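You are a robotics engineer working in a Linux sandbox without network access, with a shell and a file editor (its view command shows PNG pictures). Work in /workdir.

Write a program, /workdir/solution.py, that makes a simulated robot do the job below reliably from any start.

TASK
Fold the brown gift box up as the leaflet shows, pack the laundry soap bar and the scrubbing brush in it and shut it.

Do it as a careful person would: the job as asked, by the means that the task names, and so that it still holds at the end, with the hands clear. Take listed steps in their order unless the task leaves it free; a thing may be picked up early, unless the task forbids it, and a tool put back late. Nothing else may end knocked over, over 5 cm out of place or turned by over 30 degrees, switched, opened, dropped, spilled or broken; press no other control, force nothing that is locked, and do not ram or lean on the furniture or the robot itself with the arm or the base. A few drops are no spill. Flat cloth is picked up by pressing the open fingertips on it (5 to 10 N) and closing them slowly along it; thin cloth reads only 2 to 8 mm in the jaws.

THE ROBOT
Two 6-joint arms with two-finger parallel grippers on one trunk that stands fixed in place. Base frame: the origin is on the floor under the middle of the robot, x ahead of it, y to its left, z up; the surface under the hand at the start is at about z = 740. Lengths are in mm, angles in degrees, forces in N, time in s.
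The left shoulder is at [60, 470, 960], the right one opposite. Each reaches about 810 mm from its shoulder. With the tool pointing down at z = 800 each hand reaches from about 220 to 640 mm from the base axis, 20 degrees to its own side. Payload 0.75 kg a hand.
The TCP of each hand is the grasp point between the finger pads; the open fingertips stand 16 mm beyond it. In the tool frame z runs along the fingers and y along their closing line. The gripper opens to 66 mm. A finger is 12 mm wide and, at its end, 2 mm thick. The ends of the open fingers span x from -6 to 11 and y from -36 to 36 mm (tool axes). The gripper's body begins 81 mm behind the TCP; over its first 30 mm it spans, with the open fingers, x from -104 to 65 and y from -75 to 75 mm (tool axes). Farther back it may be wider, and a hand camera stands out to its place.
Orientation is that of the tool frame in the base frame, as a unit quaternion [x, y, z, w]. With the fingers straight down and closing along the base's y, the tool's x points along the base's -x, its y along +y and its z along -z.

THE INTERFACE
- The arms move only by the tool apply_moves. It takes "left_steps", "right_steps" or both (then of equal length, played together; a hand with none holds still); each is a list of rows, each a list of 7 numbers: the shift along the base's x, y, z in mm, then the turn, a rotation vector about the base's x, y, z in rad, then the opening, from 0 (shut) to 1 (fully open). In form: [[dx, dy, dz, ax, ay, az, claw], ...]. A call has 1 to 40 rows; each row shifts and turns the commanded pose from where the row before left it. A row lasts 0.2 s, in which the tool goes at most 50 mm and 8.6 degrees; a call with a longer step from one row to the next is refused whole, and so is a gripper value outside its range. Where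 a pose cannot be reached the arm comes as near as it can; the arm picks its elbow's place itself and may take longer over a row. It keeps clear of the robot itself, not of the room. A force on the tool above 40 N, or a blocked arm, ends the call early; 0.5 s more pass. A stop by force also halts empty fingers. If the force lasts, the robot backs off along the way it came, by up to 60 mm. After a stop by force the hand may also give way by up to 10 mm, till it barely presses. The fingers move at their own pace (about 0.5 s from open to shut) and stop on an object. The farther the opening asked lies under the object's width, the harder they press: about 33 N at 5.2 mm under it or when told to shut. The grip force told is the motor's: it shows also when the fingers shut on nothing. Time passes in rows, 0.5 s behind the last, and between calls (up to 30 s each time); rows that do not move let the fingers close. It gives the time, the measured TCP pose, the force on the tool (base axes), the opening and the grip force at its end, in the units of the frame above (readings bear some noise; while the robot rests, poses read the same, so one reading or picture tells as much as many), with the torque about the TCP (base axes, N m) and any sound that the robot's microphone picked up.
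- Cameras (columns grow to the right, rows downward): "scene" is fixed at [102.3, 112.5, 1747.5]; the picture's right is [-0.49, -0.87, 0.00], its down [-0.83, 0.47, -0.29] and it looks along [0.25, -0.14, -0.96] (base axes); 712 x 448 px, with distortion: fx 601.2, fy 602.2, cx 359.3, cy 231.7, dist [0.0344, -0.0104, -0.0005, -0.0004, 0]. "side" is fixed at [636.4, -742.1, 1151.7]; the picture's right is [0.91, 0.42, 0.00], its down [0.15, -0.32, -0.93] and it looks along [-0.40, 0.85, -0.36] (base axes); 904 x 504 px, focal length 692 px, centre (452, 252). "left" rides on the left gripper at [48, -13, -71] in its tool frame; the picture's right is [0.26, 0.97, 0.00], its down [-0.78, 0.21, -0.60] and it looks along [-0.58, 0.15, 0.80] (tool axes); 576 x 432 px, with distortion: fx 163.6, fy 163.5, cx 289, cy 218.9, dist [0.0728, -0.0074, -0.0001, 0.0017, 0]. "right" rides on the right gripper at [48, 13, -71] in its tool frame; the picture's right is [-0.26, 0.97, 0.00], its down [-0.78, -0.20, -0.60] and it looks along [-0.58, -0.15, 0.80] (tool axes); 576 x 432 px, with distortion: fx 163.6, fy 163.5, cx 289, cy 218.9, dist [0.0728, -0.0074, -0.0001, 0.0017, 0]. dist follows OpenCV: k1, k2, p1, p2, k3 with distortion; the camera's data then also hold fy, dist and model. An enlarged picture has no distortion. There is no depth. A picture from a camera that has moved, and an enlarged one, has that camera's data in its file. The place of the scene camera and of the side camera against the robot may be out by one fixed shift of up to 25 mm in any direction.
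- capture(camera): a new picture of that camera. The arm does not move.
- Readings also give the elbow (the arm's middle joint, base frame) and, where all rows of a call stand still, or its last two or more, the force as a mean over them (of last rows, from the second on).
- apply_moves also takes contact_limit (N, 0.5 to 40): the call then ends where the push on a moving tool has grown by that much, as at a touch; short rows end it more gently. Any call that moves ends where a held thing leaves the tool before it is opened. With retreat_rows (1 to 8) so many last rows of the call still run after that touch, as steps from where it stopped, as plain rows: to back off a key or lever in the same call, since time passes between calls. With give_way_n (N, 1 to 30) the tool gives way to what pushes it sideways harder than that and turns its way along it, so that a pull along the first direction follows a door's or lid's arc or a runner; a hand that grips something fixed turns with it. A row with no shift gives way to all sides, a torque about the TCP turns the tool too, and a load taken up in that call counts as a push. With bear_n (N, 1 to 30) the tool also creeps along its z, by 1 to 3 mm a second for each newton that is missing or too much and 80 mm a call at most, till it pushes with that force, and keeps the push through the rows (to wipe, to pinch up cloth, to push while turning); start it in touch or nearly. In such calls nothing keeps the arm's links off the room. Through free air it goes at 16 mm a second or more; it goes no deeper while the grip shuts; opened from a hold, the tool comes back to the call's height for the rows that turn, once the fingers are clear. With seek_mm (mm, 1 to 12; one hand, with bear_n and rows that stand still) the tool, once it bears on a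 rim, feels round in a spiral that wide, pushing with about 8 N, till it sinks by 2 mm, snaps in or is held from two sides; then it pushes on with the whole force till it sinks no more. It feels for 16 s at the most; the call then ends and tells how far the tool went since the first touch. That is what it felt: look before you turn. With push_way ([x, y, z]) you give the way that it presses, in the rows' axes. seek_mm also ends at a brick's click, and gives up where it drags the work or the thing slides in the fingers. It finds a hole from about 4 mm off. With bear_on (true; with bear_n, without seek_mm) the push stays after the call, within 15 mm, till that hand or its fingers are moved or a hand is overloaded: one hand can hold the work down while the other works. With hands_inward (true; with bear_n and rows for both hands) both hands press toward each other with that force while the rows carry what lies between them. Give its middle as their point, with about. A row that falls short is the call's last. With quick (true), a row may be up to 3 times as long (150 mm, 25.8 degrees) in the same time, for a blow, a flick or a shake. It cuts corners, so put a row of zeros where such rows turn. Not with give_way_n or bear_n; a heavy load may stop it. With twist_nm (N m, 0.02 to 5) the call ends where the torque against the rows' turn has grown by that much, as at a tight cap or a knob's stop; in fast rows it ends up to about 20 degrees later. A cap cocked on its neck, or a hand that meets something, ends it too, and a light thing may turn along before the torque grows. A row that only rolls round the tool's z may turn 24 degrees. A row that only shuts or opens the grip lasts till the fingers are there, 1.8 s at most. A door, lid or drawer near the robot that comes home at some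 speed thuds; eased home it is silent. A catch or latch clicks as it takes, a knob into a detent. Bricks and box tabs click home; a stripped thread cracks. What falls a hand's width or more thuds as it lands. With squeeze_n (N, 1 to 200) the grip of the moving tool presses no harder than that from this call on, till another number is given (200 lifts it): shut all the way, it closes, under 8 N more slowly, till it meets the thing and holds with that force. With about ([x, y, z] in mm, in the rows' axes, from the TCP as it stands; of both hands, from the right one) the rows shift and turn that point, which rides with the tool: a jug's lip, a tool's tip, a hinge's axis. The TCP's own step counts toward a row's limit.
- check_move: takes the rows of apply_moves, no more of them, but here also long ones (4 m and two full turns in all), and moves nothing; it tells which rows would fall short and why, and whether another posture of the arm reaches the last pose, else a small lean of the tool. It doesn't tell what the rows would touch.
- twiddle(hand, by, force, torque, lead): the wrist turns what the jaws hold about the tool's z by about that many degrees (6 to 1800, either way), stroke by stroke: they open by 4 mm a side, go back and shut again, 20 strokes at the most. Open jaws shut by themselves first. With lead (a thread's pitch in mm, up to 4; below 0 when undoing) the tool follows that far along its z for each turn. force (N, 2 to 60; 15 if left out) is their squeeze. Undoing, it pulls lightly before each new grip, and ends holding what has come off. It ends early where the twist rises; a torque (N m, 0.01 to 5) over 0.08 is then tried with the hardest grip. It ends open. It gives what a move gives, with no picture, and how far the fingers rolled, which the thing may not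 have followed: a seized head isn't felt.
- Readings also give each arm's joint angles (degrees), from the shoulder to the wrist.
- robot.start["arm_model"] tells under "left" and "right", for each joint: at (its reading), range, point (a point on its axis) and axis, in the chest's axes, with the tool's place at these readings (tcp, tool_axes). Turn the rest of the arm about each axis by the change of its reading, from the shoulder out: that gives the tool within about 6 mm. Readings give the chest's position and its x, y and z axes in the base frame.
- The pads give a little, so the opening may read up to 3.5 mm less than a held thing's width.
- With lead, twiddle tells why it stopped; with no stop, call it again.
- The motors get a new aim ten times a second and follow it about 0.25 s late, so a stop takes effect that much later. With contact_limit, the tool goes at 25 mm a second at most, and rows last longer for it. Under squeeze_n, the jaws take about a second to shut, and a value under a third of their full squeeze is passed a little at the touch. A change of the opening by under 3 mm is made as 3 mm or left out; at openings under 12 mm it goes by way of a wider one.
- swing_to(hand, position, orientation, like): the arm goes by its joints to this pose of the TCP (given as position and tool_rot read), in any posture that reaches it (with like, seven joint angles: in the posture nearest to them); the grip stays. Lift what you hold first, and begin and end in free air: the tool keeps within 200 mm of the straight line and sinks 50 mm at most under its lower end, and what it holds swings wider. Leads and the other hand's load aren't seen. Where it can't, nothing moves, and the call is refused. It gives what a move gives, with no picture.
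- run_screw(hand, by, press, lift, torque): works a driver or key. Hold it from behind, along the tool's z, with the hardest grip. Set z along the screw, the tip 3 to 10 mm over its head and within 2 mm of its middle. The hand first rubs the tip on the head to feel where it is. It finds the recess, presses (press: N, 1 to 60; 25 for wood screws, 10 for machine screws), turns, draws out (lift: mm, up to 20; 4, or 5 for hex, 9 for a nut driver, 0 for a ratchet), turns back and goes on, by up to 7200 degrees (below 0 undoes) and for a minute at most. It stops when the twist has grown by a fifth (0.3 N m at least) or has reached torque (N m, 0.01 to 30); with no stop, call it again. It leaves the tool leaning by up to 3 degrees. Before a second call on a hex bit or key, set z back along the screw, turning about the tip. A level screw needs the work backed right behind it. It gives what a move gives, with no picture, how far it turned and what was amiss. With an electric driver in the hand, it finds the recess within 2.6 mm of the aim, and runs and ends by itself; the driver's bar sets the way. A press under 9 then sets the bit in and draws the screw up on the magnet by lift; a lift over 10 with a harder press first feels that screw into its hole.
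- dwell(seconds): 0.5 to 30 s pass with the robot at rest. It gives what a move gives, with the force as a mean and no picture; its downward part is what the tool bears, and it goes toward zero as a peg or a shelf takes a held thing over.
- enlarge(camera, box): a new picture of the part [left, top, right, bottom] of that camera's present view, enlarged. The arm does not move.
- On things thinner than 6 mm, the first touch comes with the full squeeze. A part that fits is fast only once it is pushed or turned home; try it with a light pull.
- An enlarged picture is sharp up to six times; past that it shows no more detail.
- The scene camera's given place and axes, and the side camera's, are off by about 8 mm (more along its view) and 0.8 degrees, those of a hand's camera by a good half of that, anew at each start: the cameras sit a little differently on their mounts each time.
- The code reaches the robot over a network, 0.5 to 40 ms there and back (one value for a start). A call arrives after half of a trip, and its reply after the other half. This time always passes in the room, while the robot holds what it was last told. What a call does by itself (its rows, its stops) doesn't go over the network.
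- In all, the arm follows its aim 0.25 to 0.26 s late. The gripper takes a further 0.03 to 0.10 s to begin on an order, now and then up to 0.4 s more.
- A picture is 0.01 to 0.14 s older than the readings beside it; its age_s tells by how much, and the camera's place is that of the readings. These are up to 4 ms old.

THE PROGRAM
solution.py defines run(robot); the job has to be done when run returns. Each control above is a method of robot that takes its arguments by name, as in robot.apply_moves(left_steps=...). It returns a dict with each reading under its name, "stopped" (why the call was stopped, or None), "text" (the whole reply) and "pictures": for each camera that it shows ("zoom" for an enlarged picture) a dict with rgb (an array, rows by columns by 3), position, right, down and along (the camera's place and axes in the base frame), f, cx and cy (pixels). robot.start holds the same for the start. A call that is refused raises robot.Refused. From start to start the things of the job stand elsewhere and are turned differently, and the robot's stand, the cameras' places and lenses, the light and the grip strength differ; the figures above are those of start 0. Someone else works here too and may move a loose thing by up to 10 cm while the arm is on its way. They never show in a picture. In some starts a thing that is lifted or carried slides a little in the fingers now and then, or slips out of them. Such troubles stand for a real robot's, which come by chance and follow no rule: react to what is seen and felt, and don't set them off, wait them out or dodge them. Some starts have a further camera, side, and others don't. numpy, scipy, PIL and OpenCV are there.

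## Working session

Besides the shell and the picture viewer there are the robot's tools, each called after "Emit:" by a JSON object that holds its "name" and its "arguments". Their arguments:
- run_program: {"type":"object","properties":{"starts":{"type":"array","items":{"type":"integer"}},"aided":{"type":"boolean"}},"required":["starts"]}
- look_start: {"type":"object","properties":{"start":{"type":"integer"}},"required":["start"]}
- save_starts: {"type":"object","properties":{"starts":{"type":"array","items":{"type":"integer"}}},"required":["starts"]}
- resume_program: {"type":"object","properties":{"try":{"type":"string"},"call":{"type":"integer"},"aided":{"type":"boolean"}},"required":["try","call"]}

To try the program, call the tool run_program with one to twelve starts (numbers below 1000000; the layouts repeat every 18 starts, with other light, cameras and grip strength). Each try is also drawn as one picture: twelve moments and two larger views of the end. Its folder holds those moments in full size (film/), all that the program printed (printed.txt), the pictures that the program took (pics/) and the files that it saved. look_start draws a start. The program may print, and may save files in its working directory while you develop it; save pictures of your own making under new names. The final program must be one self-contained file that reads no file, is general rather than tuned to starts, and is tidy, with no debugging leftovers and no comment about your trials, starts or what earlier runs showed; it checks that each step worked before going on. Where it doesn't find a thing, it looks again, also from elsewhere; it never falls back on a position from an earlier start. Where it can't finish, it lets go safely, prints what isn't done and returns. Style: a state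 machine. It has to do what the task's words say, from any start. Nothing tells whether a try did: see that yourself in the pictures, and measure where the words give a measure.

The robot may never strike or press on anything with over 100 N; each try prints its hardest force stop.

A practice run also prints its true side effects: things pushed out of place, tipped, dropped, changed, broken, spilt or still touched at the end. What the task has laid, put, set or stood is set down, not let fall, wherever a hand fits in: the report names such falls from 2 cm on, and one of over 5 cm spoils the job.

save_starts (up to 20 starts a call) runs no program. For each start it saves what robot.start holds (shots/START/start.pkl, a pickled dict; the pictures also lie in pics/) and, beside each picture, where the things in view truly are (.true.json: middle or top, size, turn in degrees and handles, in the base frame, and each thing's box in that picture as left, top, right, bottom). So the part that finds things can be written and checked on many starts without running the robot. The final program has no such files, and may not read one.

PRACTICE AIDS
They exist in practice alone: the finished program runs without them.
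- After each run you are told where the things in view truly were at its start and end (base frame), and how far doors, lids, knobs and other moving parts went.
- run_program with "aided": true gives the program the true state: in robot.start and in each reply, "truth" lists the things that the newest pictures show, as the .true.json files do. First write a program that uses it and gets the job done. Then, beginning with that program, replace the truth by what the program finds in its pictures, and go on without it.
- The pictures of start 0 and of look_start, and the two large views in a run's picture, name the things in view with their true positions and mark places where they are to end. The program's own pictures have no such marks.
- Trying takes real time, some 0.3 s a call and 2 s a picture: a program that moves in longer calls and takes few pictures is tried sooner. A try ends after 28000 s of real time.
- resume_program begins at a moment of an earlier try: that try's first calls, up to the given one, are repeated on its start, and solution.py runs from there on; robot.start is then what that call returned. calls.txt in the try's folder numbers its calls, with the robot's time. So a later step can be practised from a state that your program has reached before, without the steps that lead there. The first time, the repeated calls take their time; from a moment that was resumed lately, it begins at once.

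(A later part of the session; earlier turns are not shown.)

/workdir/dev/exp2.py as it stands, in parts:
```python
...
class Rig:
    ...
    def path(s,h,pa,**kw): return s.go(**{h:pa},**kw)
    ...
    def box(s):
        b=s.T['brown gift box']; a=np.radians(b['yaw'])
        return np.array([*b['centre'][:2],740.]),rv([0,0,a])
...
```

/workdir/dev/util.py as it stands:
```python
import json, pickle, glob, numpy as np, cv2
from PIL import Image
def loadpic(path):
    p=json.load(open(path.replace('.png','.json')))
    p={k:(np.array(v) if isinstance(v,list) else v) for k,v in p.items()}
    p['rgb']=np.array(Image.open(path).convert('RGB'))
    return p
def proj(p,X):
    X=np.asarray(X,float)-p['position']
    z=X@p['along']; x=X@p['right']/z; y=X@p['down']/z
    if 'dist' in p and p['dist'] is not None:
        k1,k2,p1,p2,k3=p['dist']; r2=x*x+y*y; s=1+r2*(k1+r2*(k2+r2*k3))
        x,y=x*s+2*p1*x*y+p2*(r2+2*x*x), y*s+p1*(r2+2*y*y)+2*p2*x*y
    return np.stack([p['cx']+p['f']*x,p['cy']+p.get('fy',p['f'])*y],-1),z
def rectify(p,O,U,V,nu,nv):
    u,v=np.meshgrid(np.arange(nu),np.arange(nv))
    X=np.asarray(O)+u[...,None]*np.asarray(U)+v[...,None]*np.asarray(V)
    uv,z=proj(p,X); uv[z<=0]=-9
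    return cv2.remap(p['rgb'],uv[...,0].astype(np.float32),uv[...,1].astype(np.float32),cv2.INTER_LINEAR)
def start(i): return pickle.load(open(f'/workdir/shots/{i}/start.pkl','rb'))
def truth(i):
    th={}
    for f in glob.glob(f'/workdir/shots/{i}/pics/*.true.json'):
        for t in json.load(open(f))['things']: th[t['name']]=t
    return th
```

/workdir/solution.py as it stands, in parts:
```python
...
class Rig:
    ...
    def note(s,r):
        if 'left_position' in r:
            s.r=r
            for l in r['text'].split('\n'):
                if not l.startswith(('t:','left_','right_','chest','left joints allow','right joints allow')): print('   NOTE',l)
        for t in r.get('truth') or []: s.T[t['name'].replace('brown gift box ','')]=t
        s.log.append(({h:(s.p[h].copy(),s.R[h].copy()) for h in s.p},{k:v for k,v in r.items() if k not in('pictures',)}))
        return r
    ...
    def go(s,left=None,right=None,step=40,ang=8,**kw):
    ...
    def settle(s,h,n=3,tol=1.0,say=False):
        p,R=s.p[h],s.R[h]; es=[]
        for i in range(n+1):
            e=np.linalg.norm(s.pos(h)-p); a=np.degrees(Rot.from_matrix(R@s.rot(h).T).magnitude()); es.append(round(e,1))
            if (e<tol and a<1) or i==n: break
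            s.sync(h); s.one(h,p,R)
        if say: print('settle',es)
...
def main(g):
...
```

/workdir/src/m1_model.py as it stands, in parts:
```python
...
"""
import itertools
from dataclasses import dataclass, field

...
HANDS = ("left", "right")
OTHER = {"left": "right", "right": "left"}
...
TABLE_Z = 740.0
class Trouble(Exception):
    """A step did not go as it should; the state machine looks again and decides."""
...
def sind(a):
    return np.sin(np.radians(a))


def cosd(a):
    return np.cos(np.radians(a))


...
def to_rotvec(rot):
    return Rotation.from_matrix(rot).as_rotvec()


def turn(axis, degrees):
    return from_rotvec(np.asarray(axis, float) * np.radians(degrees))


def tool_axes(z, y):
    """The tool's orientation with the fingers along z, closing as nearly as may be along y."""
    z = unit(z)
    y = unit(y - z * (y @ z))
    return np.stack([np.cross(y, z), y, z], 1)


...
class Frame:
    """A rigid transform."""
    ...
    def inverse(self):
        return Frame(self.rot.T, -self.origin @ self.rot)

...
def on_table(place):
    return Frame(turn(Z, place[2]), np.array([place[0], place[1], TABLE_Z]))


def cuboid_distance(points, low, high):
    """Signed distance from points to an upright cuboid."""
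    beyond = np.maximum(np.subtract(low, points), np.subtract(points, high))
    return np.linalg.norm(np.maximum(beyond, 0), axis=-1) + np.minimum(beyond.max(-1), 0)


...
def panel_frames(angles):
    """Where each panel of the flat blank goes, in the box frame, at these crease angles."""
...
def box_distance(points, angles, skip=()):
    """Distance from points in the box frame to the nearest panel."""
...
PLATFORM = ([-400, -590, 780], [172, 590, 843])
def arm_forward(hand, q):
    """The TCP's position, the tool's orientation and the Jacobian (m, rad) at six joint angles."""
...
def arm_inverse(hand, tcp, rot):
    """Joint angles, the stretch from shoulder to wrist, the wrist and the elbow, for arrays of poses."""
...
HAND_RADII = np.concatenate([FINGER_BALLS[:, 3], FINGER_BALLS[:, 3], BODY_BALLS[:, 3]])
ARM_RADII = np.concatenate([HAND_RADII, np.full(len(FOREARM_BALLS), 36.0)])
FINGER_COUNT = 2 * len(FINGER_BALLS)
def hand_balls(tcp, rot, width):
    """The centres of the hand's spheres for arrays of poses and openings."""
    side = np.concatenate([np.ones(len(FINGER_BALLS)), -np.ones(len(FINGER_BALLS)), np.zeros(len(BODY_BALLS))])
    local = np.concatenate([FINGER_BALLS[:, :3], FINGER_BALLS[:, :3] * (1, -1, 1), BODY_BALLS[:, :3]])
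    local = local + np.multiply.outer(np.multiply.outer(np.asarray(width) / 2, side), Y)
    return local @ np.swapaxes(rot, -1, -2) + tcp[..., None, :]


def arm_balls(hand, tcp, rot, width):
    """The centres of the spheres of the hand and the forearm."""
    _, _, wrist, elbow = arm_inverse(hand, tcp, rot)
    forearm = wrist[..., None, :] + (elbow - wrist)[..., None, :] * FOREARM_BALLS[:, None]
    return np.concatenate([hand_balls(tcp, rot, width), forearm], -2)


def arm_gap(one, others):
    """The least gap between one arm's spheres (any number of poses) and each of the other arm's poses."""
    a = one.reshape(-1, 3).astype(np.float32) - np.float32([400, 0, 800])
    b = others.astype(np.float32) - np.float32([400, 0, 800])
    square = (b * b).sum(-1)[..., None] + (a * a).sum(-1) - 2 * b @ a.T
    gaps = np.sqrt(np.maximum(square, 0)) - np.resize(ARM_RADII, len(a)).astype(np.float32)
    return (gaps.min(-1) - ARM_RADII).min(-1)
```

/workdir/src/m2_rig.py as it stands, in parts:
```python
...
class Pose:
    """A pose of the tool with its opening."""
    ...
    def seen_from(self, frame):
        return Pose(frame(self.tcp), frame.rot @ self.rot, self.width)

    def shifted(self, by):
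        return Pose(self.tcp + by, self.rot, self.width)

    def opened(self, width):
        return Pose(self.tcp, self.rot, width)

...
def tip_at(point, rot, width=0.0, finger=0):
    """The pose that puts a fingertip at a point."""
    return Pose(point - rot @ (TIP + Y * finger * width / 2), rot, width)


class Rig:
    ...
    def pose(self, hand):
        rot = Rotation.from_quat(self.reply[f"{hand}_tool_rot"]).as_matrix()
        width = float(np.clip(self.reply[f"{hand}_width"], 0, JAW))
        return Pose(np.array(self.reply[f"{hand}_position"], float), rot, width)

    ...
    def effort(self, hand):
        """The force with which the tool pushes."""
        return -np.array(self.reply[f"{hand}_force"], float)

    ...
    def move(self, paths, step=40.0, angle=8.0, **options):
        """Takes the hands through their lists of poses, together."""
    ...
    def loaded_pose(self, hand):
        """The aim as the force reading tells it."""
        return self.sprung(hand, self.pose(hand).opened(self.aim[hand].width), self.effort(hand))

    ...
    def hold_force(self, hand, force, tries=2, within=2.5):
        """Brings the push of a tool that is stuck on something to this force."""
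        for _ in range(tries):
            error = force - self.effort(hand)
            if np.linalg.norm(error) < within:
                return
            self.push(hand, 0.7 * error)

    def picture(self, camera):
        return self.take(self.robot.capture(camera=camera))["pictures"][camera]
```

View /workdir/start0/pics/000_scene.png

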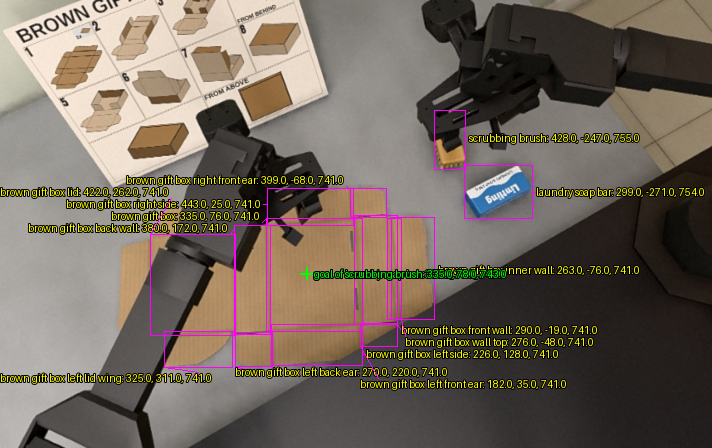

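View /workdir/start0/pics/000_side.png

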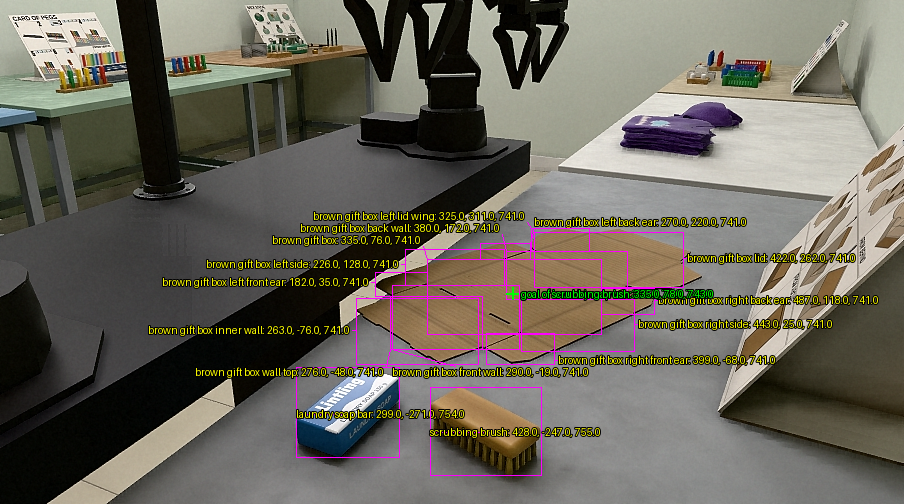

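```bash
cd /workdir; cat > src/m3_plan.py <<'EOF'


# ---------------------------------------------------------------- planning

SIZES = {"soap bar": np.array([105.0, 48.0, 28.0]), "brush": np.array([100.0, 44.0, 31.0])}
LOW_JOINTS = np.array([-170.0, -95.0, 8.0, -160.0, 16.0, -162.0])
HIGH_JOINTS = np.array([170.0, 66.0, 165.0, 160.0, 120.0, 162.0])
LONGEST_STRETCH = 585.0
HOVER = 90.0
PARKED = {"left": np.array([12.0, -25.0, 115.0, 0.0, 80.0, 0.0]), "right": np.array([12.0, -25.0, 115.0, 0.0, 80.0, 0.0])}


@dataclass
class World:
    """What is known of the room. The x of `edge` and of `leaflet` points away from the robot."""
    box: Frame
    edge: Frame
    leaflet: Frame
    things: dict
    angles: dict

    def distance(self, points, skip=()):
        """Distance from points to the robot's platform, the leaflet and the loose things."""
        nearest = cuboid_distance(points, *PLATFORM)
        local = self.leaflet.inverse()(points)
        nearest = np.minimum(nearest, np.maximum(0.3 * local[..., 2] - 0.95 * local[..., 0], abs(local[..., 1]) - 260))
        for name, frame in self.things.items():
            if name not in skip:
                size = SIZES[name]
                nearest = np.minimum(nearest, cuboid_distance(frame.inverse()(points), size * (-0.5, -0.5, 0),
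                                                              size * (0.5, 0.5, 1)))
        return nearest


@dataclass
class Way:
    """One way in which a hand may do its part of a step, as key poses in the box frame."""
    cost: float
    keys: list
    style: object = None


class Choice:
    """Ways with equally many key poses, less those that would run into the table or the box."""

    def __init__(self, ways, stages, touched=()):
        tcp = np.array([[key.tcp for key in way.keys] for way in ways])
        rot = np.array([[key.rot for key in way.keys] for way in ways])
        width = np.array([[key.width for key in way.keys] for way in ways])
        balls = hand_balls(tcp, rot, width)
        fingers, body = balls[..., :FINGER_COUNT, :], balls[..., FINGER_COUNT:, :]
        room = (body[..., 2] - HAND_RADII[FINGER_COUNT:]).min((1, 2)) - 8
        for key, angles in stages:
            room = np.minimum(room, (box_distance(body[:, key], angles) - HAND_RADII[FINGER_COUNT:]).min(1) - 8)
            room = np.minimum(room, (box_distance(fingers[:, key], angles, touched) - HAND_RADII[:FINGER_COUNT]).min(1))
        keep = np.flatnonzero(room > 0)
        self.ways = [ways[i] for i in keep]
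        self.tcp, self.rot, self.width = tcp[keep], rot[keep], width[keep]
        self.cost = np.array([way.cost for way in self.ways]) + np.maximum(0, 1 - room[keep] / 6)

    def within_reach(self, hand, world, touched=()):
        """The numbers of the ways that this arm can go, with their costs and the arm's spheres."""
        tcp, rot = world.box(self.tcp), world.box.rot @ self.rot
        q, stretch, _, _ = arm_inverse(hand, tcp, rot)
        slack = np.minimum(q - LOW_JOINTS, HIGH_JOINTS - q).min((1, 2))
        stretch = stretch.max(1)
        smooth = abs(np.diff(q, axis=1)).max((1, 2)) < 120
        found = np.flatnonzero((slack > 0) & (stretch < LONGEST_STRETCH) & smooth)
        balls = arm_balls(hand, tcp[found], rot[found], self.width[found])
        room = (world.distance(balls, touched) - ARM_RADII).min((1, 2))
        cost = (self.cost[found] + np.maximum(0, 1 - slack[found] / 15) + np.maximum(0, stretch[found] - 545) / 40
                + np.maximum(0, 1 - room / 30))
        free = room > 8
        return found[free], cost[free], balls[free]


def anchor_ways(spots):
    """Shut fingers that press on one of these spots, upright or leaning."""
    turns = [(lean, tool_axes(turn(Z, azimuth) @ (sind(lean), 0, -cosd(lean)), Y) @ turn(Z, roll))
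             for lean in (0, 15, 28, 40) for azimuth in range(0, 360, 30 if lean else 360) for roll in range(0, 360, 45)]
    return [Way((lean / 35) ** 2, [tip_at(spot + Z * (HOVER - 20), rot), tip_at(spot, rot)], spot)
            for spot in spots for lean, rot in turns]


@dataclass
class Plan:
    """Which hand works in which way, and how the other one holds the box meanwhile."""
    cost: float
    hand: str
    way: Way
    anchor: Way = None


def best_plan(step, world, enough=0.0):
    """The cheapest plan for a step, or the first whose cost is low enough, or None."""
    best = None
    for hand in HANDS:
        numbers, costs, balls = step.work.within_reach(hand, world, step.touched)
        if len(numbers) and step.anchors:
            holds, hold_costs, hold_balls = step.anchors.within_reach(OTHER[hand], world, step.touched)
            spots = np.array([step.anchors.ways[i].style for i in holds]).reshape(-1, 3)
            hold_costs = hold_costs + np.where(world.edge.inverse()(world.box(spots))[:, 0] > 25, 0, np.inf)
        for i in np.argsort(costs)[:12]:
            way = step.work.ways[numbers[i]]
            bound = best.cost if best else 12.0
            if costs[i] >= bound or not step.allows(way, world):
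                continue
            if not step.anchors:
                best = Plan(costs[i], hand, way)
                continue
            totals = costs[i] + hold_costs + step.anchor_cost(way, spots)
            order = np.argsort(totals)
            for first in range(0, len(order), 60):
                some = order[first:first + 60]
                if totals[some[0]] >= bound:
                    break
                gaps = arm_gap(balls[i], hold_balls[some]).min(1)
                paid = np.where(gaps > 12, totals[some] + np.maximum(0, 45 - gaps) / 15, np.inf)
                if paid.min() < bound:
                    bound = paid.min()
                    best = Plan(bound, hand, way, step.anchors.ways[holds[some[paid.argmin()]]])
            if best and best.cost <= enough:
                return best
    return best


def joint_line(hand, start, end, count):
    """Poses along a straight line between two sets of joint angles and openings."""
    return [Pose(*arm_forward(hand, q)[:2], q[6]) for q in np.linspace(start, end, count)]


def posture(hand, pose):
    return np.append(arm_inverse(hand, pose.tcp, pose.rot)[0], pose.width)


def find_route(world, starts, goals):
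    """Pairs of postures through which both arms get from their starts to their goals without touching anything."""
    stops = {}
    for hand in HANDS:
        raised = [pose.shifted(Z * 110) for pose in (starts[hand], goals[hand])]
        stops[hand] = [posture(hand, starts[hand]), posture(hand, goals[hand]), np.append(PARKED[hand], goals[hand].width)]
        stops[hand] += [posture(hand, pose) for pose in raised if arm_inverse(hand, pose.tcp, pose.rot)[1] < 600]

    @functools.cache
    def sweep(hand, a, b):
        poses = joint_line(hand, stops[hand][a], stops[hand][b], 16)
        balls = np.array([arm_balls(hand, pose.tcp, pose.rot, pose.width) for pose in poses])
        room = np.minimum(world.distance(balls), box_distance(world.box.inverse()(balls), world.angles))
        return balls, (np.minimum(room, balls[..., 2] - TABLE_Z) - ARM_RADII).min(1)

    def is_free(here, there):
        (left, left_room), (right, right_room) = (sweep(hand, a, b) for hand, a, b in zip(HANDS, here, there))
        between = np.array([arm_gap(one, other[None])[0] for one, other in zip(left, right)])
        return all(room.min() > min(30, room[0] - 4, room[-1] - 4) and room[1:-1].min() > min(8, room[0] - 4)
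                   for room in (left_room, right_room, between))

    def duration(here, there):
        return 15 + max(abs(stops[hand][a] - stops[hand][b])[:6].max() for hand, a, b in zip(HANDS, here, there))

    pairs = list(itertools.product(*(range(len(stops[hand])) for hand in HANDS)))
    queue, reached = [(0.0, [(0, 0)])], set()
    while queue:
        time, route = heapq.heappop(queue)
        if route[-1] in reached or (len(route) > 1 and not is_free(*route[-2:])):
            continue
        if route[-1] == (1, 1):
            return [{hand: stops[hand][i] for hand, i in zip(HANDS, pair)} for pair in route]
        reached.add(route[-1])
        for pair in pairs:
            heapq.heappush(queue, (time + duration(route[-1], pair), route + [pair]))
    raise Trouble("no free way for the arms")


def travel(rig, world, goals):
    """Takes the hands through free air to their goals. A hand without a goal stays, or comes back."""
    route = find_route(world, rig.aim, {**rig.aim, **goals})
    paths = {hand: [] for hand in HANDS}
    for here, there in zip(route, route[1:]):
        count = 1
        for hand in HANDS:
            poses = joint_line(hand, here[hand], there[hand], 9)
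            for a, b in zip(poses, poses[1:]):
                spin = np.degrees(np.linalg.norm(to_rotvec(b.rot @ a.rot.T)))
                count = max(count, 8 * np.linalg.norm(b.tcp - a.tcp) / 42, 8 * spin / 7.8)
        for hand in HANDS:
            paths[hand] += joint_line(hand, here[hand], there[hand], int(count) + 2)[1:]
    rig.move(paths, step=49.0, angle=8.5)
EOF
python3 - <<'EOF'
import re
p='/workdir/src/m1_model.py'
s=open(p).read()
s=s.replace("import itertools\nfrom dataclasses import dataclass, field","import functools\nimport heapq\nimport itertools\nfrom dataclasses import dataclass, replace")
open(p,'w').write(s)
EOF
python3 --version; cat dev/top.py; python3 -c "
import sys; sys.path.insert(0,'dev')
from util import *
t=truth(0)
for k,v in t.items():
    if 'ear' not in k: print(v)
" | cut -c1-330
```

```text
Python 3.13.15
import sys; sys.path.insert(0,'/workdir/dev')
from util import *
ims=[]
s=4.0
for i in range(18):
    p=loadpic(f'/workdir/shots/{i}/pics/000_scene.png')
    im=rectify(p,[950,750,740],[0,-s,0],[-s,0,0],int(1400/s),int(950/s)).copy()
    P=lambda x,y:(int((750-y)/s),int((950-x)/s))
    for x in (200,400,600,800): cv2.line(im,P(x,750),P(x,-650),(0,160,255),1)
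    for y in (-400,-200,0,200,400,600): cv2.line(im,P(0,y),P(950,y),(0,160,255) if y else (255,0,0),1)
    cv2.putText(im,str(i),(3,16),0,.6,(255,255,0),2); ims.append(im)
ims+= [np.zeros_like(ims[0])]*2
Image.fromarray(np.vstack([np.hstack(ims[k:k+5]) for k in range(0,20,5)])).save('/workdir/pics/a.png')
{'name': 'brown gift box', 'centre': [335.0, 76.0, 741.0], 'size': [183.0, 153.0, 3.0], 'yaw': -25.0, 'tilt': 0, 'foot_top_z': [740.0, 743.0], 'box': [213, 31, 340, 188]}
{'name': 'laundry soap bar', 'centre': [299.0, -271.0, 754.0], 'size': [105.0, 48.0, 28.0], 'yaw': 88.0, 'tilt': 0, 'foot_top_z': [740.0, 768.0], 'box': [-21, -8, 81, 69]}
{'name': 'brown gift box inside', 'top': [335.0, 78.0, 743.0], 'size': [156.0, 116.0], 'yaw': -25.0}
{'name': 'scrubbing brush', 'centre': [428.0, -247.0, 755.0], 'size': [100.0, 44.0, 31.0], 'yaw': -18.0, 'tilt': 0, 'foot_top_z': [740.0, 771.0], 'box': [56, 103, 111, 171]}
{'name': 'brown gift box back wall', 'centre': [380.0, 172.0, 741.0], 'moves': 'turns', 'axis': [0.9, -0.43, 0.0], 'pivot': [367.0, 146.0, 741.0], 'now': -0.0, 'shut_open': [90.0, 0.0], 'box': [279, 112, 358, 200]}
{'name': 'brown gift box left side', 'centre': [226.0, 128.0, 741.0], 'moves': 'turns', 'axis': [0.43, 0.9, 0.0], 'pivot': [252.0, 115.0, 741.0], 'now': -0.0, 'shut_open': [90.0, 0.0], 'box': [268, -3, 366, 112]}
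{'name': 'brown gift box right side', 'centre': [443.0, 25.0, 741.0], 'moves': 'turns', 'axis': [-0.43, -0.9, 0.0], 'pivot': [417.0, 37.0, 741.0], 'now': -0.0, 'shut_open': [90.0, 0.0], 'box': [206, 145, 278, 204]}
{'name': 'brown gift box front wall', 'centre': [290.0, -19.0, 741.0], 'moves': 'turns', 'axis': [-0.9, 0.43, 0.0], 'pivot': [302.0, 7.0, 741.0], 'now': -0.0, 'shut_open': [90.0, 0.0], 'box': [179, -4, 267, 145]}
{'name': 'brown gift box wall top', 'centre': [276.0, -48.0, 741.0], 'moves': 'turns', 'axis': [-0.9, 0.43, 0.0], 'pivot': [278.0, -44.0, 741.0], 'now': -0.0, 'shut_open': [90.0, 0.0], 'box': [176, -4, 228, 123]}
{'name': 'brown gift box lid', 'centre': [422.0, 262.0, 741.0], 'moves': 'turns', 'axis': [0.9, -0.43, 0.0], 'pivot': [392.0, 197.0, 741.0], 'now': 0.0, 'shut_open': [90.0, 0.0], 'box': [299, 135, 399, 227]}
{'name': 'brown gift box inner wall', 'centre': [263.0, -76.0, 741.0], 'handles': [[254.0, -94.0, 741.0]], 'moves': 'turns', 'axis': [-0.9, 0.43, 0.0], 'pivot': [275.0, -51.0, 741.0], 'now': -0.0, 'shut_open': [90.0, 0.0], 'box': [140, -7, 223, 120]}
{'name': 'brown gift box left lid wing', 'centre': [325.0, 311.0, 741.0], 'handles': [[314.0, 332.0, 741.0]], 'moves': 'turns', 'axis': [0.43, 0.9, 0.0], 'pivot': [344.0, 299.0, 741.0], 'now': 0.0, 'shut_open': [90.0, 0.0], 'box': [357, 128, 414, 176]}
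```

```bash
cd /workdir; python3 dev/top.py; python3 -c "
import sys; sys.path.insert(0,'dev')
from util import *
import os
for i in range(18):
    t=truth(i); g=lambda k:(t[k]['centre'][:2],t[k]['yaw']) if k in t else None
    print(i,g('brown gift box'),g('laundry soap bar'),g('scrubbing brush'),os.path.exists(f'shots/{i}/pics/000_side.png'))
"
```

```text
0 ([335.0, 76.0], -25.0) ([299.0, -271.0], 88.0) ([428.0, -247.0], -18.0) True
1 ([353.0, 105.0], 32.0) ([486.0, -139.0], 98.0) ([595.0, -107.0], -58.0) True
2 ([441.0, 229.0], 59.0) ([592.0, -75.0], 164.0) ([432.0, -23.0], -107.0) True
3 ([429.0, 33.0], -4.0) ([600.0, -265.0], 159.0) ([469.0, -245.0], -35.0) True
4 ([490.0, 21.0], 4.0) ([438.0, -277.0], -160.0) ([594.0, -252.0], 152.0) True
5 ([468.0, -27.0], -5.0) ([328.0, -262.0], -50.0) ([510.0, -340.0], 28.0) True
6 ([366.0, 19.0], -17.0) ([292.0, -232.0], 177.0) ([474.0, -276.0], -43.0) True
7 ([450.0, 24.0], -2.0) ([411.0, -309.0], -38.0) ([617.0, -281.0], -100.0) True
8 ([372.0, -11.0], -12.0) ([309.0, -364.0], -177.0) ([487.0, -254.0], -123.0) True
9 ([405.0, 123.0], 78.0) ([567.0, -108.0], -90.0) ([696.0, -182.0], 119.0) True
10 ([368.0, 22.0], -15.0) ([268.0, -358.0], -53.0) ([529.0, -373.0], 176.0) True
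11 ([323.0, 115.0], -170.0) ([389.0, -311.0], 79.0) ([521.0, -266.0], 75.0) True
12 ([440.0, 101.0], -1.0) ([421.0, -251.0], -123.0) ([598.0, -252.0], 65.0) True
13 ([284.0, 198.0], -167.0) ([520.0, -171.0], -135.0) ([571.0, 114.0], 113.0) True
14 ([313.0, 175.0], 18.0) ([611.0, -104.0], 79.0) ([538.0, 77.0], 39.0) True
15 ([398.0, 58.0], 38.0) ([357.0, -330.0], 12.0) ([336.0, -225.0], 8.0) True
16 ([358.0, 32.0], 1.0) ([393.0, -266.0], 144.0) ([552.0, -363.0], 79.0) True
17 ([349.0, 199.0], 74.0) ([448.0, -23.0], -142.0) ([604.0, -97.0], -167.0) True
```

View /workdir/pics/a.png

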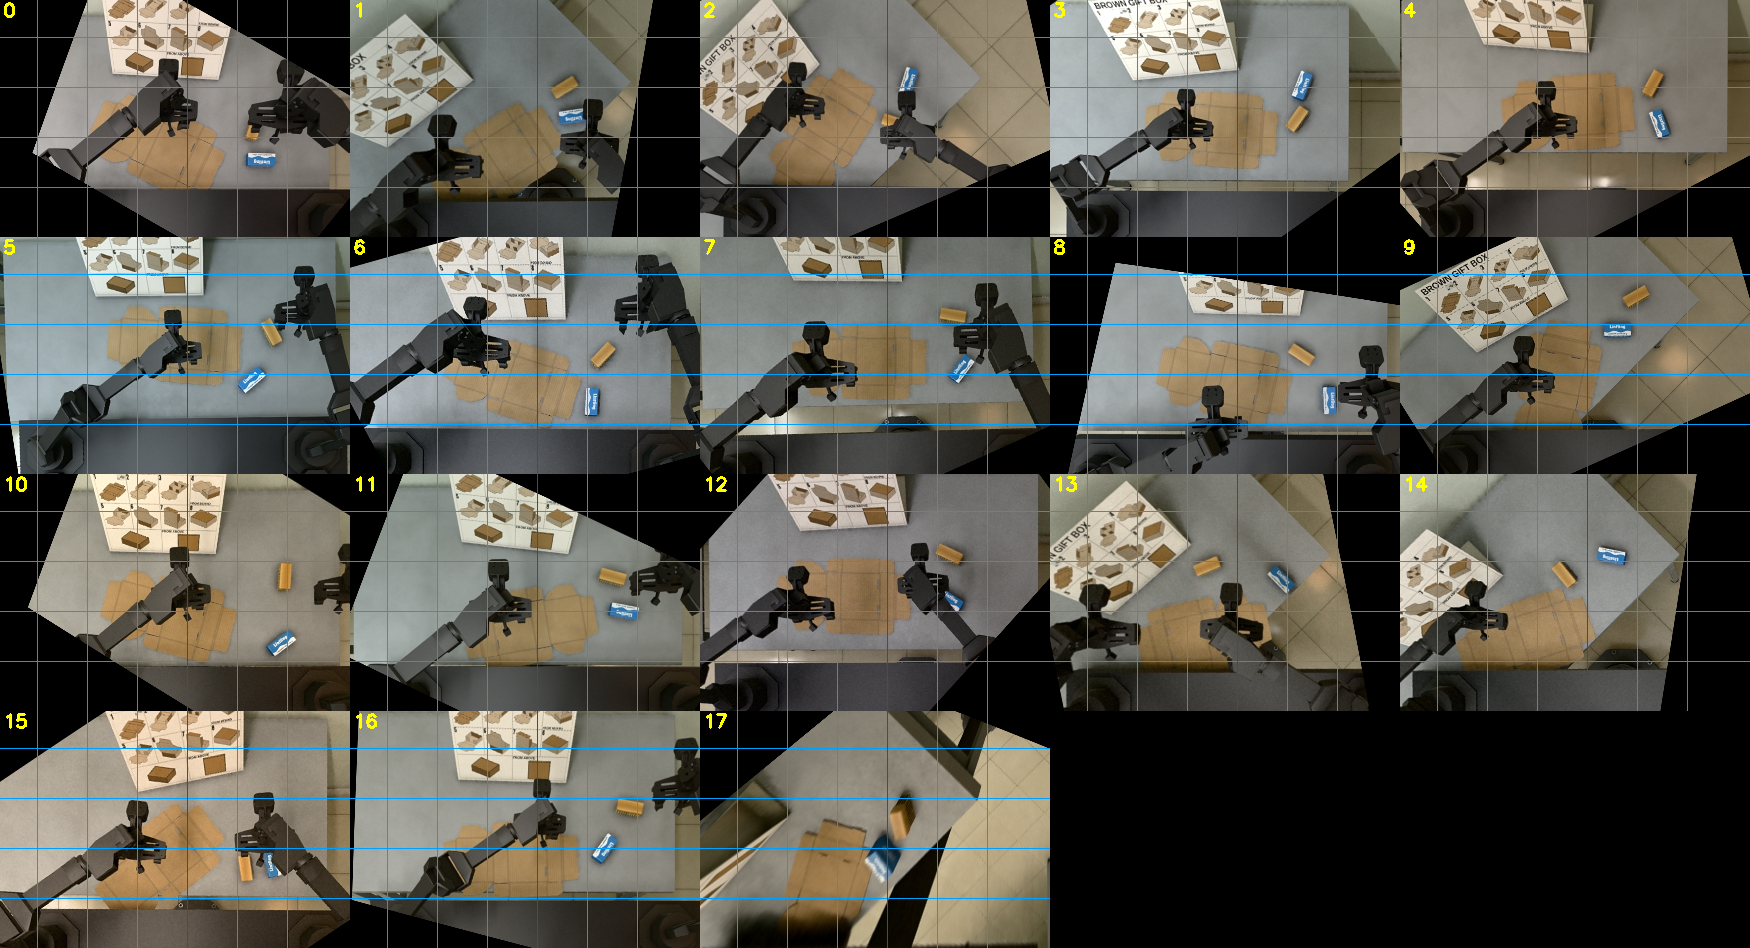

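```bash
cd /workdir; cat > src/m5_skills.py <<'EOF'


# ---------------------------------------------------------------- the steps of folding

ANCHOR_PRESS = 27.0


@dataclass
class Hinge:
    """A crease that lies on the table, with the length of board beyond it."""
    out: np.ndarray
    at: float
    length: float

    @property
    def along(self):
        return np.cross(Z, self.out)

    def radial(self, angle):
        return self.out * cosd(angle) + Z * sind(angle)

    def point(self, angle, radius, offset):
        return self.out * self.at + self.along * offset + Z * BOARD / 2 + self.radial(angle) * radius

    def facing(self, finger, lean, sideways):
        """The tool's orientation with that finger's pad facing the crease, leaning back from it and sideways."""
        return turn(self.out, sideways) @ tool_axes(-self.out * sind(lean) - Z * cosd(lean), self.out * finger)


def hinge_of(name):
    return Hinge(PANELS[name].out, PANELS[name].at, PANELS[name].length)


def grid(xs, ys):
    return [np.array([x, y, BOARD]) for x in xs for y in ys]


class Step:
    """Something that one hand does to the box, mostly while the other hand pins the blank to the table."""
    touched = ()
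    anchors = None
    push = 5.0

    def allows(self, way, world):
        return True

    def anchor_cost(self, way, spots):
        """An anchor off the line of the push lets the blank swing round."""
        torque = self.push * abs(spots @ self.hinge.along - way.style.offset) / 1000
        return np.where(torque < 0.75, (torque / 0.45) ** 2, np.inf)

    def pin(self, job, plan, preload=0.0):
        """Presses the other hand's shut fingers on the blank, braced against the coming push."""
        rig, hand = job.rig, OTHER[plan.hand]
        box = job.seen[hand]
        down = plan.anchor.keys[-1].seen_from(box)
        rig.go(hand, down.shifted(Z * 10), step=25)
        rig.settle(hand, within=2.5)
        rig.push(hand, -22 * Z, -8 * Z, step=5)
        rig.hold_force(hand, box.rot @ (preload - ANCHOR_PRESS * Z), tries=3, within=4)

    def unpin(self, job, plan):
        rig, hand = job.rig, OTHER[plan.hand]
        here = rig.pose(hand).opened(0)
        rig.go(hand, here, step=15)
        rig.go(hand, here.shifted(Z * 15), plan.anchor.keys[0].seen_from(job.seen[hand]), step=25)


@dataclass
class Grip:
    """How the working finger stands to a crease."""
    finger: int
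    offset: float
    rot: np.ndarray


class Lift(Step):
    """Raises a panel off the table: a pad is slid against its edge and carries it up by friction."""
    OPENING = 36.0
    GAP = 13.0

    def __init__(self, name, angles, hinge, offsets, spots, goal=55.0, push=14.0, touched=None):
        self.name, self.hinge, self.goal, self.push = name, hinge, goal, push
        self.touched = touched or [name]
        ways = []
        for offset, finger, lean, sideways in itertools.product(offsets, (1, -1), (8, 14, 22), (-34, -22, -10, 0, 10, 22, 34)):
            grip = Grip(finger, offset, hinge.facing(finger, lean, sideways))
            outside = hinge.point(0, hinge.length + self.GAP, offset)
            points = [outside + Z * HOVER, outside, *(hinge.point(a, hinge.length, offset) for a in (goal / 2, goal))]
            cost = (sideways / 30) ** 2 + ((lean - 13) / 12) ** 2
            ways.append(Way(cost, [self.pose(grip, point) for point in points], grip))
        raised = {**angles, name: goal}
        self.work = Choice(ways, [(1, angles), (3, raised)], self.touched)
        self.anchors = Choice(anchor_ways(spots), [(1, angles), (1, raised)])

    def pose(self, grip, point):
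        return tip_at(point, grip.rot, self.OPENING, grip.finger)

    def allows(self, way, world):
        return world.edge.inverse()(world.box(way.keys[1].tip(way.style.finger)))[0] > 15

    def perform(self, job, plan):
        rig, hand, grip, hinge = job.rig, plan.hand, plan.way.style, self.hinge
        box = job.seen[hand]
        inward = -box.rot @ hinge.out
        self.pin(job, plan, hinge.out * self.push * 0.45)
        start = plan.way.keys[1].seen_from(box)
        rig.go(hand, start.shifted(Z * 7), step=25)
        rig.settle(hand)
        sliding = dict(bear_n=3, push_way=[0, 0, -1])
        rig.go(hand, *[rig.aim[hand]] * 8, **sliding)
        rig.aim[hand] = rig.pose(hand).opened(self.OPENING)
        rig.go(hand, rig.aim[hand].shifted(inward * (self.GAP + 9)), step=1.5, **sliding)
        rig.hold_force(hand, inward * self.push - 3 * Z, tries=4, within=2)
        job.note("set")
        self.follow_edge(job, plan)
        rig.aim[hand] = rig.loaded_pose(hand)
        here = rig.pose(hand).opened(self.OPENING)
        rig.go(hand, here.shifted(box.rot @ hinge.radial(self.goal) * 8), here.shifted(Z * 35 - inward * 10), step=12)
        self.unpin(job, plan)

    def follow_edge(self, job, plan):
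        """Keeps the push toward the crease while the fingertip climbs the arc of the panel's edge."""
        rig, hand, grip, hinge = job.rig, plan.hand, plan.way.style, self.hinge
        box = job.seen[hand]
        first = box.inverse()(rig.pose(hand).tip(grip.finger))
        rig.push(hand, 8 * Z)
        for _ in range(40):
            spoke = box.inverse()(rig.pose(hand).tip(grip.finger)) - first + hinge.out * hinge.length
            angle = np.degrees(np.arctan2(spoke[2], spoke @ hinge.out))
            radial, tangent = box.rot @ hinge.radial(angle), box.rot @ hinge.radial(angle + 90)
            job.note(f"edge {angle:.0f} {spoke @ hinge.radial(angle):.0f}")
            if angle > self.goal or spoke @ hinge.radial(angle) < 0.78 * hinge.length:
                return
            error = -self.push * radial - rig.effort(hand)
            rig.push(hand, 0.4 * (error - tangent * (error @ tangent)), tangent * (4 if angle < 12 else 0.12 * hinge.length))


class Fold(Step):
    """Bends a raised panel right over, so that it stands upright when it has sprung back."""
    OPENING = 30.0

    def __init__(self, name, angles, offsets, spots):
        self.name, self.hinge = name, hinge_of(name)
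        self.touched = [name]
        hinge, ways = self.hinge, []
        for offset, finger, lean, sideways in itertools.product(offsets, (1, -1), (14, 24, 34), (-34, -22, -10, 0, 10, 22, 34)):
            grip = Grip(finger, offset, hinge.facing(finger, lean, sideways))
            outside = hinge.point(0, hinge.length + 12, offset) + Z * 8
            keys = [self.pose(grip, outside + Z * HOVER), self.pose(grip, outside), *(self.on_arc(grip, a) for a in (45, 90, 135, 175))]
            ways.append(Way((sideways / 34) ** 2 + ((lean - 22) / 20) ** 2, keys, grip))
        stages = [{**angles, name: a} for a in (45, 90, 135, 175)]
        self.work = Choice(ways, [(1, angles), *enumerate(stages, 2)], self.touched)
        self.anchors = Choice(anchor_ways(spots), [(1, stage) for stage in stages[1:]])

    def pose(self, grip, point):
        return tip_at(point, grip.rot, self.OPENING, grip.finger)

    def on_arc(self, grip, angle):
        radius = self.hinge.length - np.interp(angle, (10, 60), (5, 15))
        return self.pose(grip, self.hinge.point(angle, radius, grip.offset))

    def perform(self, job, plan):
        rig, hand, grip = job.rig, plan.hand, plan.way.style
        box = job.seen[hand]
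        self.pin(job, plan, self.hinge.out * 2)
        rig.go(hand, plan.way.keys[1].seen_from(box), step=25)
        rig.settle(hand)
        arc = lambda angles: [self.on_arc(grip, a).seen_from(box) for a in angles]
        job.fold_experiment(self, plan, arc)
        self.unpin(job, plan)


def side_steps(name):
    """Where to take hold of a side and where to pin the blank meanwhile."""
    s = PANELS[name].out[0]
    return dict(offsets=(-50, 0, 50), spots=grid(-s * np.array([20, 55, 80, 125]), (-100, -50, 0, 50, 100)))


def lying(spots, angles):
    """Those spots that lie well within a panel that is flat on the table."""
    frames = panel_frames(angles)
    flat = [PANELS[name].outline for name, frame in frames.items() if frame.rot[2, 2] > cosd(4)]
    return [spot for spot in spots if any(cuboid_distance(spot[:2], o.min(0), o.max(0)) < -8 for o in flat)]
EOF
cat > dev/harness.py <<'EOF'


# ================= dev harness (truth as sight) =================
import pickle, time as _time
np.set_printoptions(precision=1, suppress=True, linewidth=200)
ROOMS = {(440, 101): ((250, 0, 0), (738, 136, 3))}

class DevRig(Rig):
    def __init__(s, robot):
        s.T = {}; s.log = []; s.aim = {}; s.calls = 0
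        super().__init__(robot); s.take(robot.start)
    def take(s, r):
        for t in r.get('truth') or []: s.T[t['name'].replace('brown gift box ', '')] = t
        s.calls += 1
        if 'left_position' in r:
            for l in r['text'].split('\n'):
                if not l.startswith(('t:', 'left_', 'right_', 'chest', 'left joints allow', 'right joints allow')): print('   NOTE', l[:300])
        s.log.append(({h: (p.tcp, p.rot) for h, p in s.aim.items()}, {k: v for k, v in r.items() if k != 'pictures'}))
        return super().take(r)
    def true_box(s):
        b = s.T['brown gift box']; return on_table([*b['centre'][:2], b['yaw']])
    def true_angles(s): return {k: s.T[k]['now'] for k in CREASES if k in s.T}
    def brief(s):
        b = s.T['brown gift box']
        short = lambda k: ''.join(w[0] for w in k.split())
        return f"t={s.reply['t']:.0f} #{s.calls - 1} box {b['centre']} {b['yaw']} {b['tilt']} " + ' '.join(f"{short(k)}={v:.0f}" for k, v in s.true_angles().items() if abs(v) > 1.5)
    def zoom(s, c, X, half):
        s.cams = getattr(s, 'cams', {})
        if c not in s.cams: s.cams[c] = s.picture(c)
        p = s.cams[c]
        d = np.asarray(X, float) - p['position']; z = d @ p['along']
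        u = p['cx'] + p['f'] * (d @ p['right']) / z; v = p['cy'] + p['f'] * (d @ p['down']) / z
        H, W = p['rgb'].shape[:2]; a = half * p['f'] / z; b = a * H / W
        u = np.clip(u, a, W - a); v = np.clip(v, b, H - b)
        s.robot.enlarge(camera=c, box=[int(max(0, u - a)), int(max(0, v - b)), int(min(W, u + a)), int(min(H, v + b))]); s.calls += 1

class DevJob:
    def __init__(s, robot, room=((250, 0, 0), (738, 136, 3))):
        s.rig = DevRig(robot); s.rig.picture('scene'); s.verbose = True; s.plan = None
        s.world = World(None, on_table(room[0]), on_table(room[1]), {}, {}); s.look()
    def look(s):
        T = s.rig.T; w = s.world
        w.box = s.rig.true_box(); w.angles = s.rig.true_angles()
        for k, n in (('soap bar', 'laundry soap bar'), ('brush', 'scrubbing brush')):
            if n in T: w.things[k] = Frame(turn(Z, T[n]['yaw']), np.array([*T[n]['centre'][:2], T[n]['foot_top_z'][0]]))
        s.seen = {h: w.box for h in HANDS}
    def note(s, tag):
        if not s.verbose: return
        rig, h = s.rig, s.plan.hand; inv = s.seen[h].inverse()
        print('  ', tag, 'tip', inv(rig.pose(h).tip(getattr(s.plan.way.style, 'finger', 0))), 'F', inv.rot @ rig.effort(h), 'A', inv.rot @ rig.effort(OTHER[h]), rig.brief())
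    def do(s, step):
        t = _time.time(); s.look(); plan = s.plan = best_plan(step, s.world)
        if plan is None: raise Trouble('no plan ' + step.name)
        k = plan.way.keys[1]
        print('==', type(step).__name__, step.name, plan.hand, f'cost {plan.cost:.1f} way {plan.way.cost:.1f}', 'z', k.rot[:, 2] * 10, 'tip', k.tip(), *(['anchor', plan.anchor.style, plan.anchor.keys[1].rot[:, 2] * 10] if plan.anchor else []), f'{_time.time() - t:.1f}s')
        goals = {plan.hand: plan.way.keys[0].seen_from(s.world.box)}
        if plan.anchor: goals[OTHER[plan.hand]] = plan.anchor.keys[0].seen_from(s.world.box)
        else: goals[OTHER[plan.hand]] = Pose(*arm_forward(OTHER[plan.hand], PARKED[OTHER[plan.hand]])[:2], 0.0)
        travel(s.rig, s.world, goals); s.rig.settle(*HANDS, within=3, tries=1); s.look()
        step.perform(s, plan)
        print('   done', s.rig.brief()); s.look()

def run(robot):
    job = DevJob(robot)
    try: main(job)
    finally:
        print('END', job.rig.brief()); pickle.dump(job.rig.log, open('log.pkl', 'wb'))
EOF
cat > dev/build.sh <<'EOF'
#!/bin/bash
# dev/build.sh [dev files...]  -> solution.py
cd /workdir
cat src/m*.py "$@" > solution.py
python3 -c "import ast;ast.parse(open('solution.py').read())"
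EOF
chmod +x dev/build.sh
cat > dev/feas.py <<'EOF'
import sys,time; sys.path.insert(0,'/workdir')
from solution import *
def show(step,angles,xs=(380,430,480),ys=(-50,50,150),yaws=(-30,0,20,40,60,90)):
    t=time.time(); print(type(step).__name__,step.name,len(step.work.ways),step.anchors and len(step.anchors.ways))
    for x in xs:
        line=''
        for y in ys:
            for a in yaws:
                w=World(on_table([x,y,a]),on_table([150,0,0]),on_table([900,0,0]),{},angles)
                p=best_plan(step,w); line+=f'{p.cost:4.1f}{p.hand[0]}' if p else '  -  '
            line+=' | '
        print(x,line)
    print(f'{time.time()-t:.1f}s')
if __name__=='__main__':
    for name,angles in(('left side',{}),('right side',{'left side':22})):
        k=side_steps(name); show(Lift(name,angles,hinge_of(name),k['offsets'],lying(k['spots'],angles)),angles)
    for name,angles in(('left side',{'left side':22,'right side':22}),('right side',{'left side':90,'right side':22})):
        k=side_steps(name); show(Fold(name,angles,k['offsets'],lying(k['spots'],angles)),angles)
EOF
dev/build.sh dev/harness.py && python3 dev/feas.py
```

```text
Lift left side 126 5508
380  0.6l  -   4.1r 1.3r 0.4r 0.0r |  2.6l  -   2.4r 0.3r 0.1r 0.0r |  4.3l  -   1.5r 0.0r 0.0r 0.0r | 
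430  0.2l 1.3l 1.9r 0.4r 0.4r 0.0r |  1.3l 1.3r 0.4r 0.1r 0.0r 0.0r |  5.0l 1.3r 0.3r 0.3r 0.6r 0.1r | 
480  0.3l 1.6l 1.4r 0.9r 0.3r 0.1r |  0.9l 1.6r 0.3r 0.2r 0.0r 0.0r |  3.6l 1.6r 0.9r 0.9r 1.0r 0.5r | 
1.9s
Lift right side 126 3990
380  0.3r 2.9r 1.4l 0.1l 0.0l 0.0l |  0.6r 2.9l 0.5l 0.1l 0.0l 0.1l |  1.9r 3.1l 1.2l 0.7l 0.8l 0.7l | 
430  0.7r  -   2.6l 0.6l 0.1l 0.0l |  1.5r  -   1.7l 0.3l 0.2l 0.1l |   -   7.3l 2.7l 1.3l 0.9l 0.8l | 
480  2.0r  -    -   1.6l 0.3l 0.0l |  2.6r  -   3.4l 1.1l 0.2l 0.2l |   -    -   5.0l 2.7l 1.9l 1.3l | 
0.8s
Fold left side 122 3510
380  1.3l  -    -   1.6r 0.6r 0.2r |  2.4l  -    -   0.8r 0.6r 0.2r |  3.4l  -    -   1.2r 1.6r 0.8r | 
430  0.9l  -   1.6r 1.2r 0.6r 0.2r |  1.3l  -   1.0r 0.6r 0.5r 0.2r |  2.7l  -   1.8r 1.7r 2.0r 1.4r | 
480  1.1l 1.9l 1.0r 0.8r 0.7r 0.2r |  1.2l 1.9r 1.1r 1.1r 0.6r 0.4r |  2.9l 2.8r 2.5r 2.7r  -   2.1r | 
1.3s
Fold right side 122 1471
380  0.7r 3.6r 2.0l 0.9l 1.0l 1.0l |  1.1r 3.6l 1.1l 0.7l 1.2l 0.7l |  2.4r 3.2l 2.2l 1.8l  -   1.5l | 
430  1.9r  -   3.5l 1.2l 1.0l 1.0l |  2.0r  -   2.7l 1.5l 1.5l 0.7l |   -    -   3.7l 4.6l  -   2.2l | 
480  3.5r  -    -   2.1l 1.4l 1.1l |  3.5r  -   5.1l 2.8l 2.5l 0.7l |   -    -    -    -    -   2.8l | 
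0.9s
```

```bash
cd /workdir; cat > dev/t1.py <<'EOF'

def fold_experiment(job, step, plan, arc):
    rig, hand = job.rig, plan.hand
    tops = (135, 160, 175, 187) if step.name == 'left side' else (187,)
    a0 = 10
    for top in tops:
        rig.go(hand, *arc(list(range(a0, min(top, 150), 15)) + [min(top, 150)]), step=12); job.note(f'at {min(top,150)}')
        for a in (160, 168, 175, 181, 187):
            if a <= top and abs(rig.effort(hand)[2]) < 22:
                rig.go(hand, *arc([a]), step=12); job.note(f'at {a}')
        rig.go(hand, *arc(range(min(top, 170) - 10, 39, -15)), step=15); job.note('  back'); a0 = 55
    rig.take(rig.robot.dwell(seconds=5)); job.note('later')
    rig.go(hand, rig.aim[hand].shifted(Z * 60))
DevJob.fold_experiment = fold_experiment
def main(job):
    job.world.edge = on_table((206, 0, 0)); job.world.leaflet = on_table((674, -12, 12))
    for name in SIDES:
        k = side_steps(name); a = job.world.angles
        job.do(Lift(name, a, hinge_of(name), k['offsets'], lying(k['spots'], a)))
    for name in SIDES:
        k = side_steps(name); a = job.world.angles
        if a[name] < 10: continue
        job.do(Fold(name, a, k['offsets'], lying(k['spots'], a)))
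    job.rig.zoom('side', job.world.box([0, 0, 30]), 200)
EOF
dev/build.sh dev/harness.py dev/t1.py
```

```text
(no output)
```

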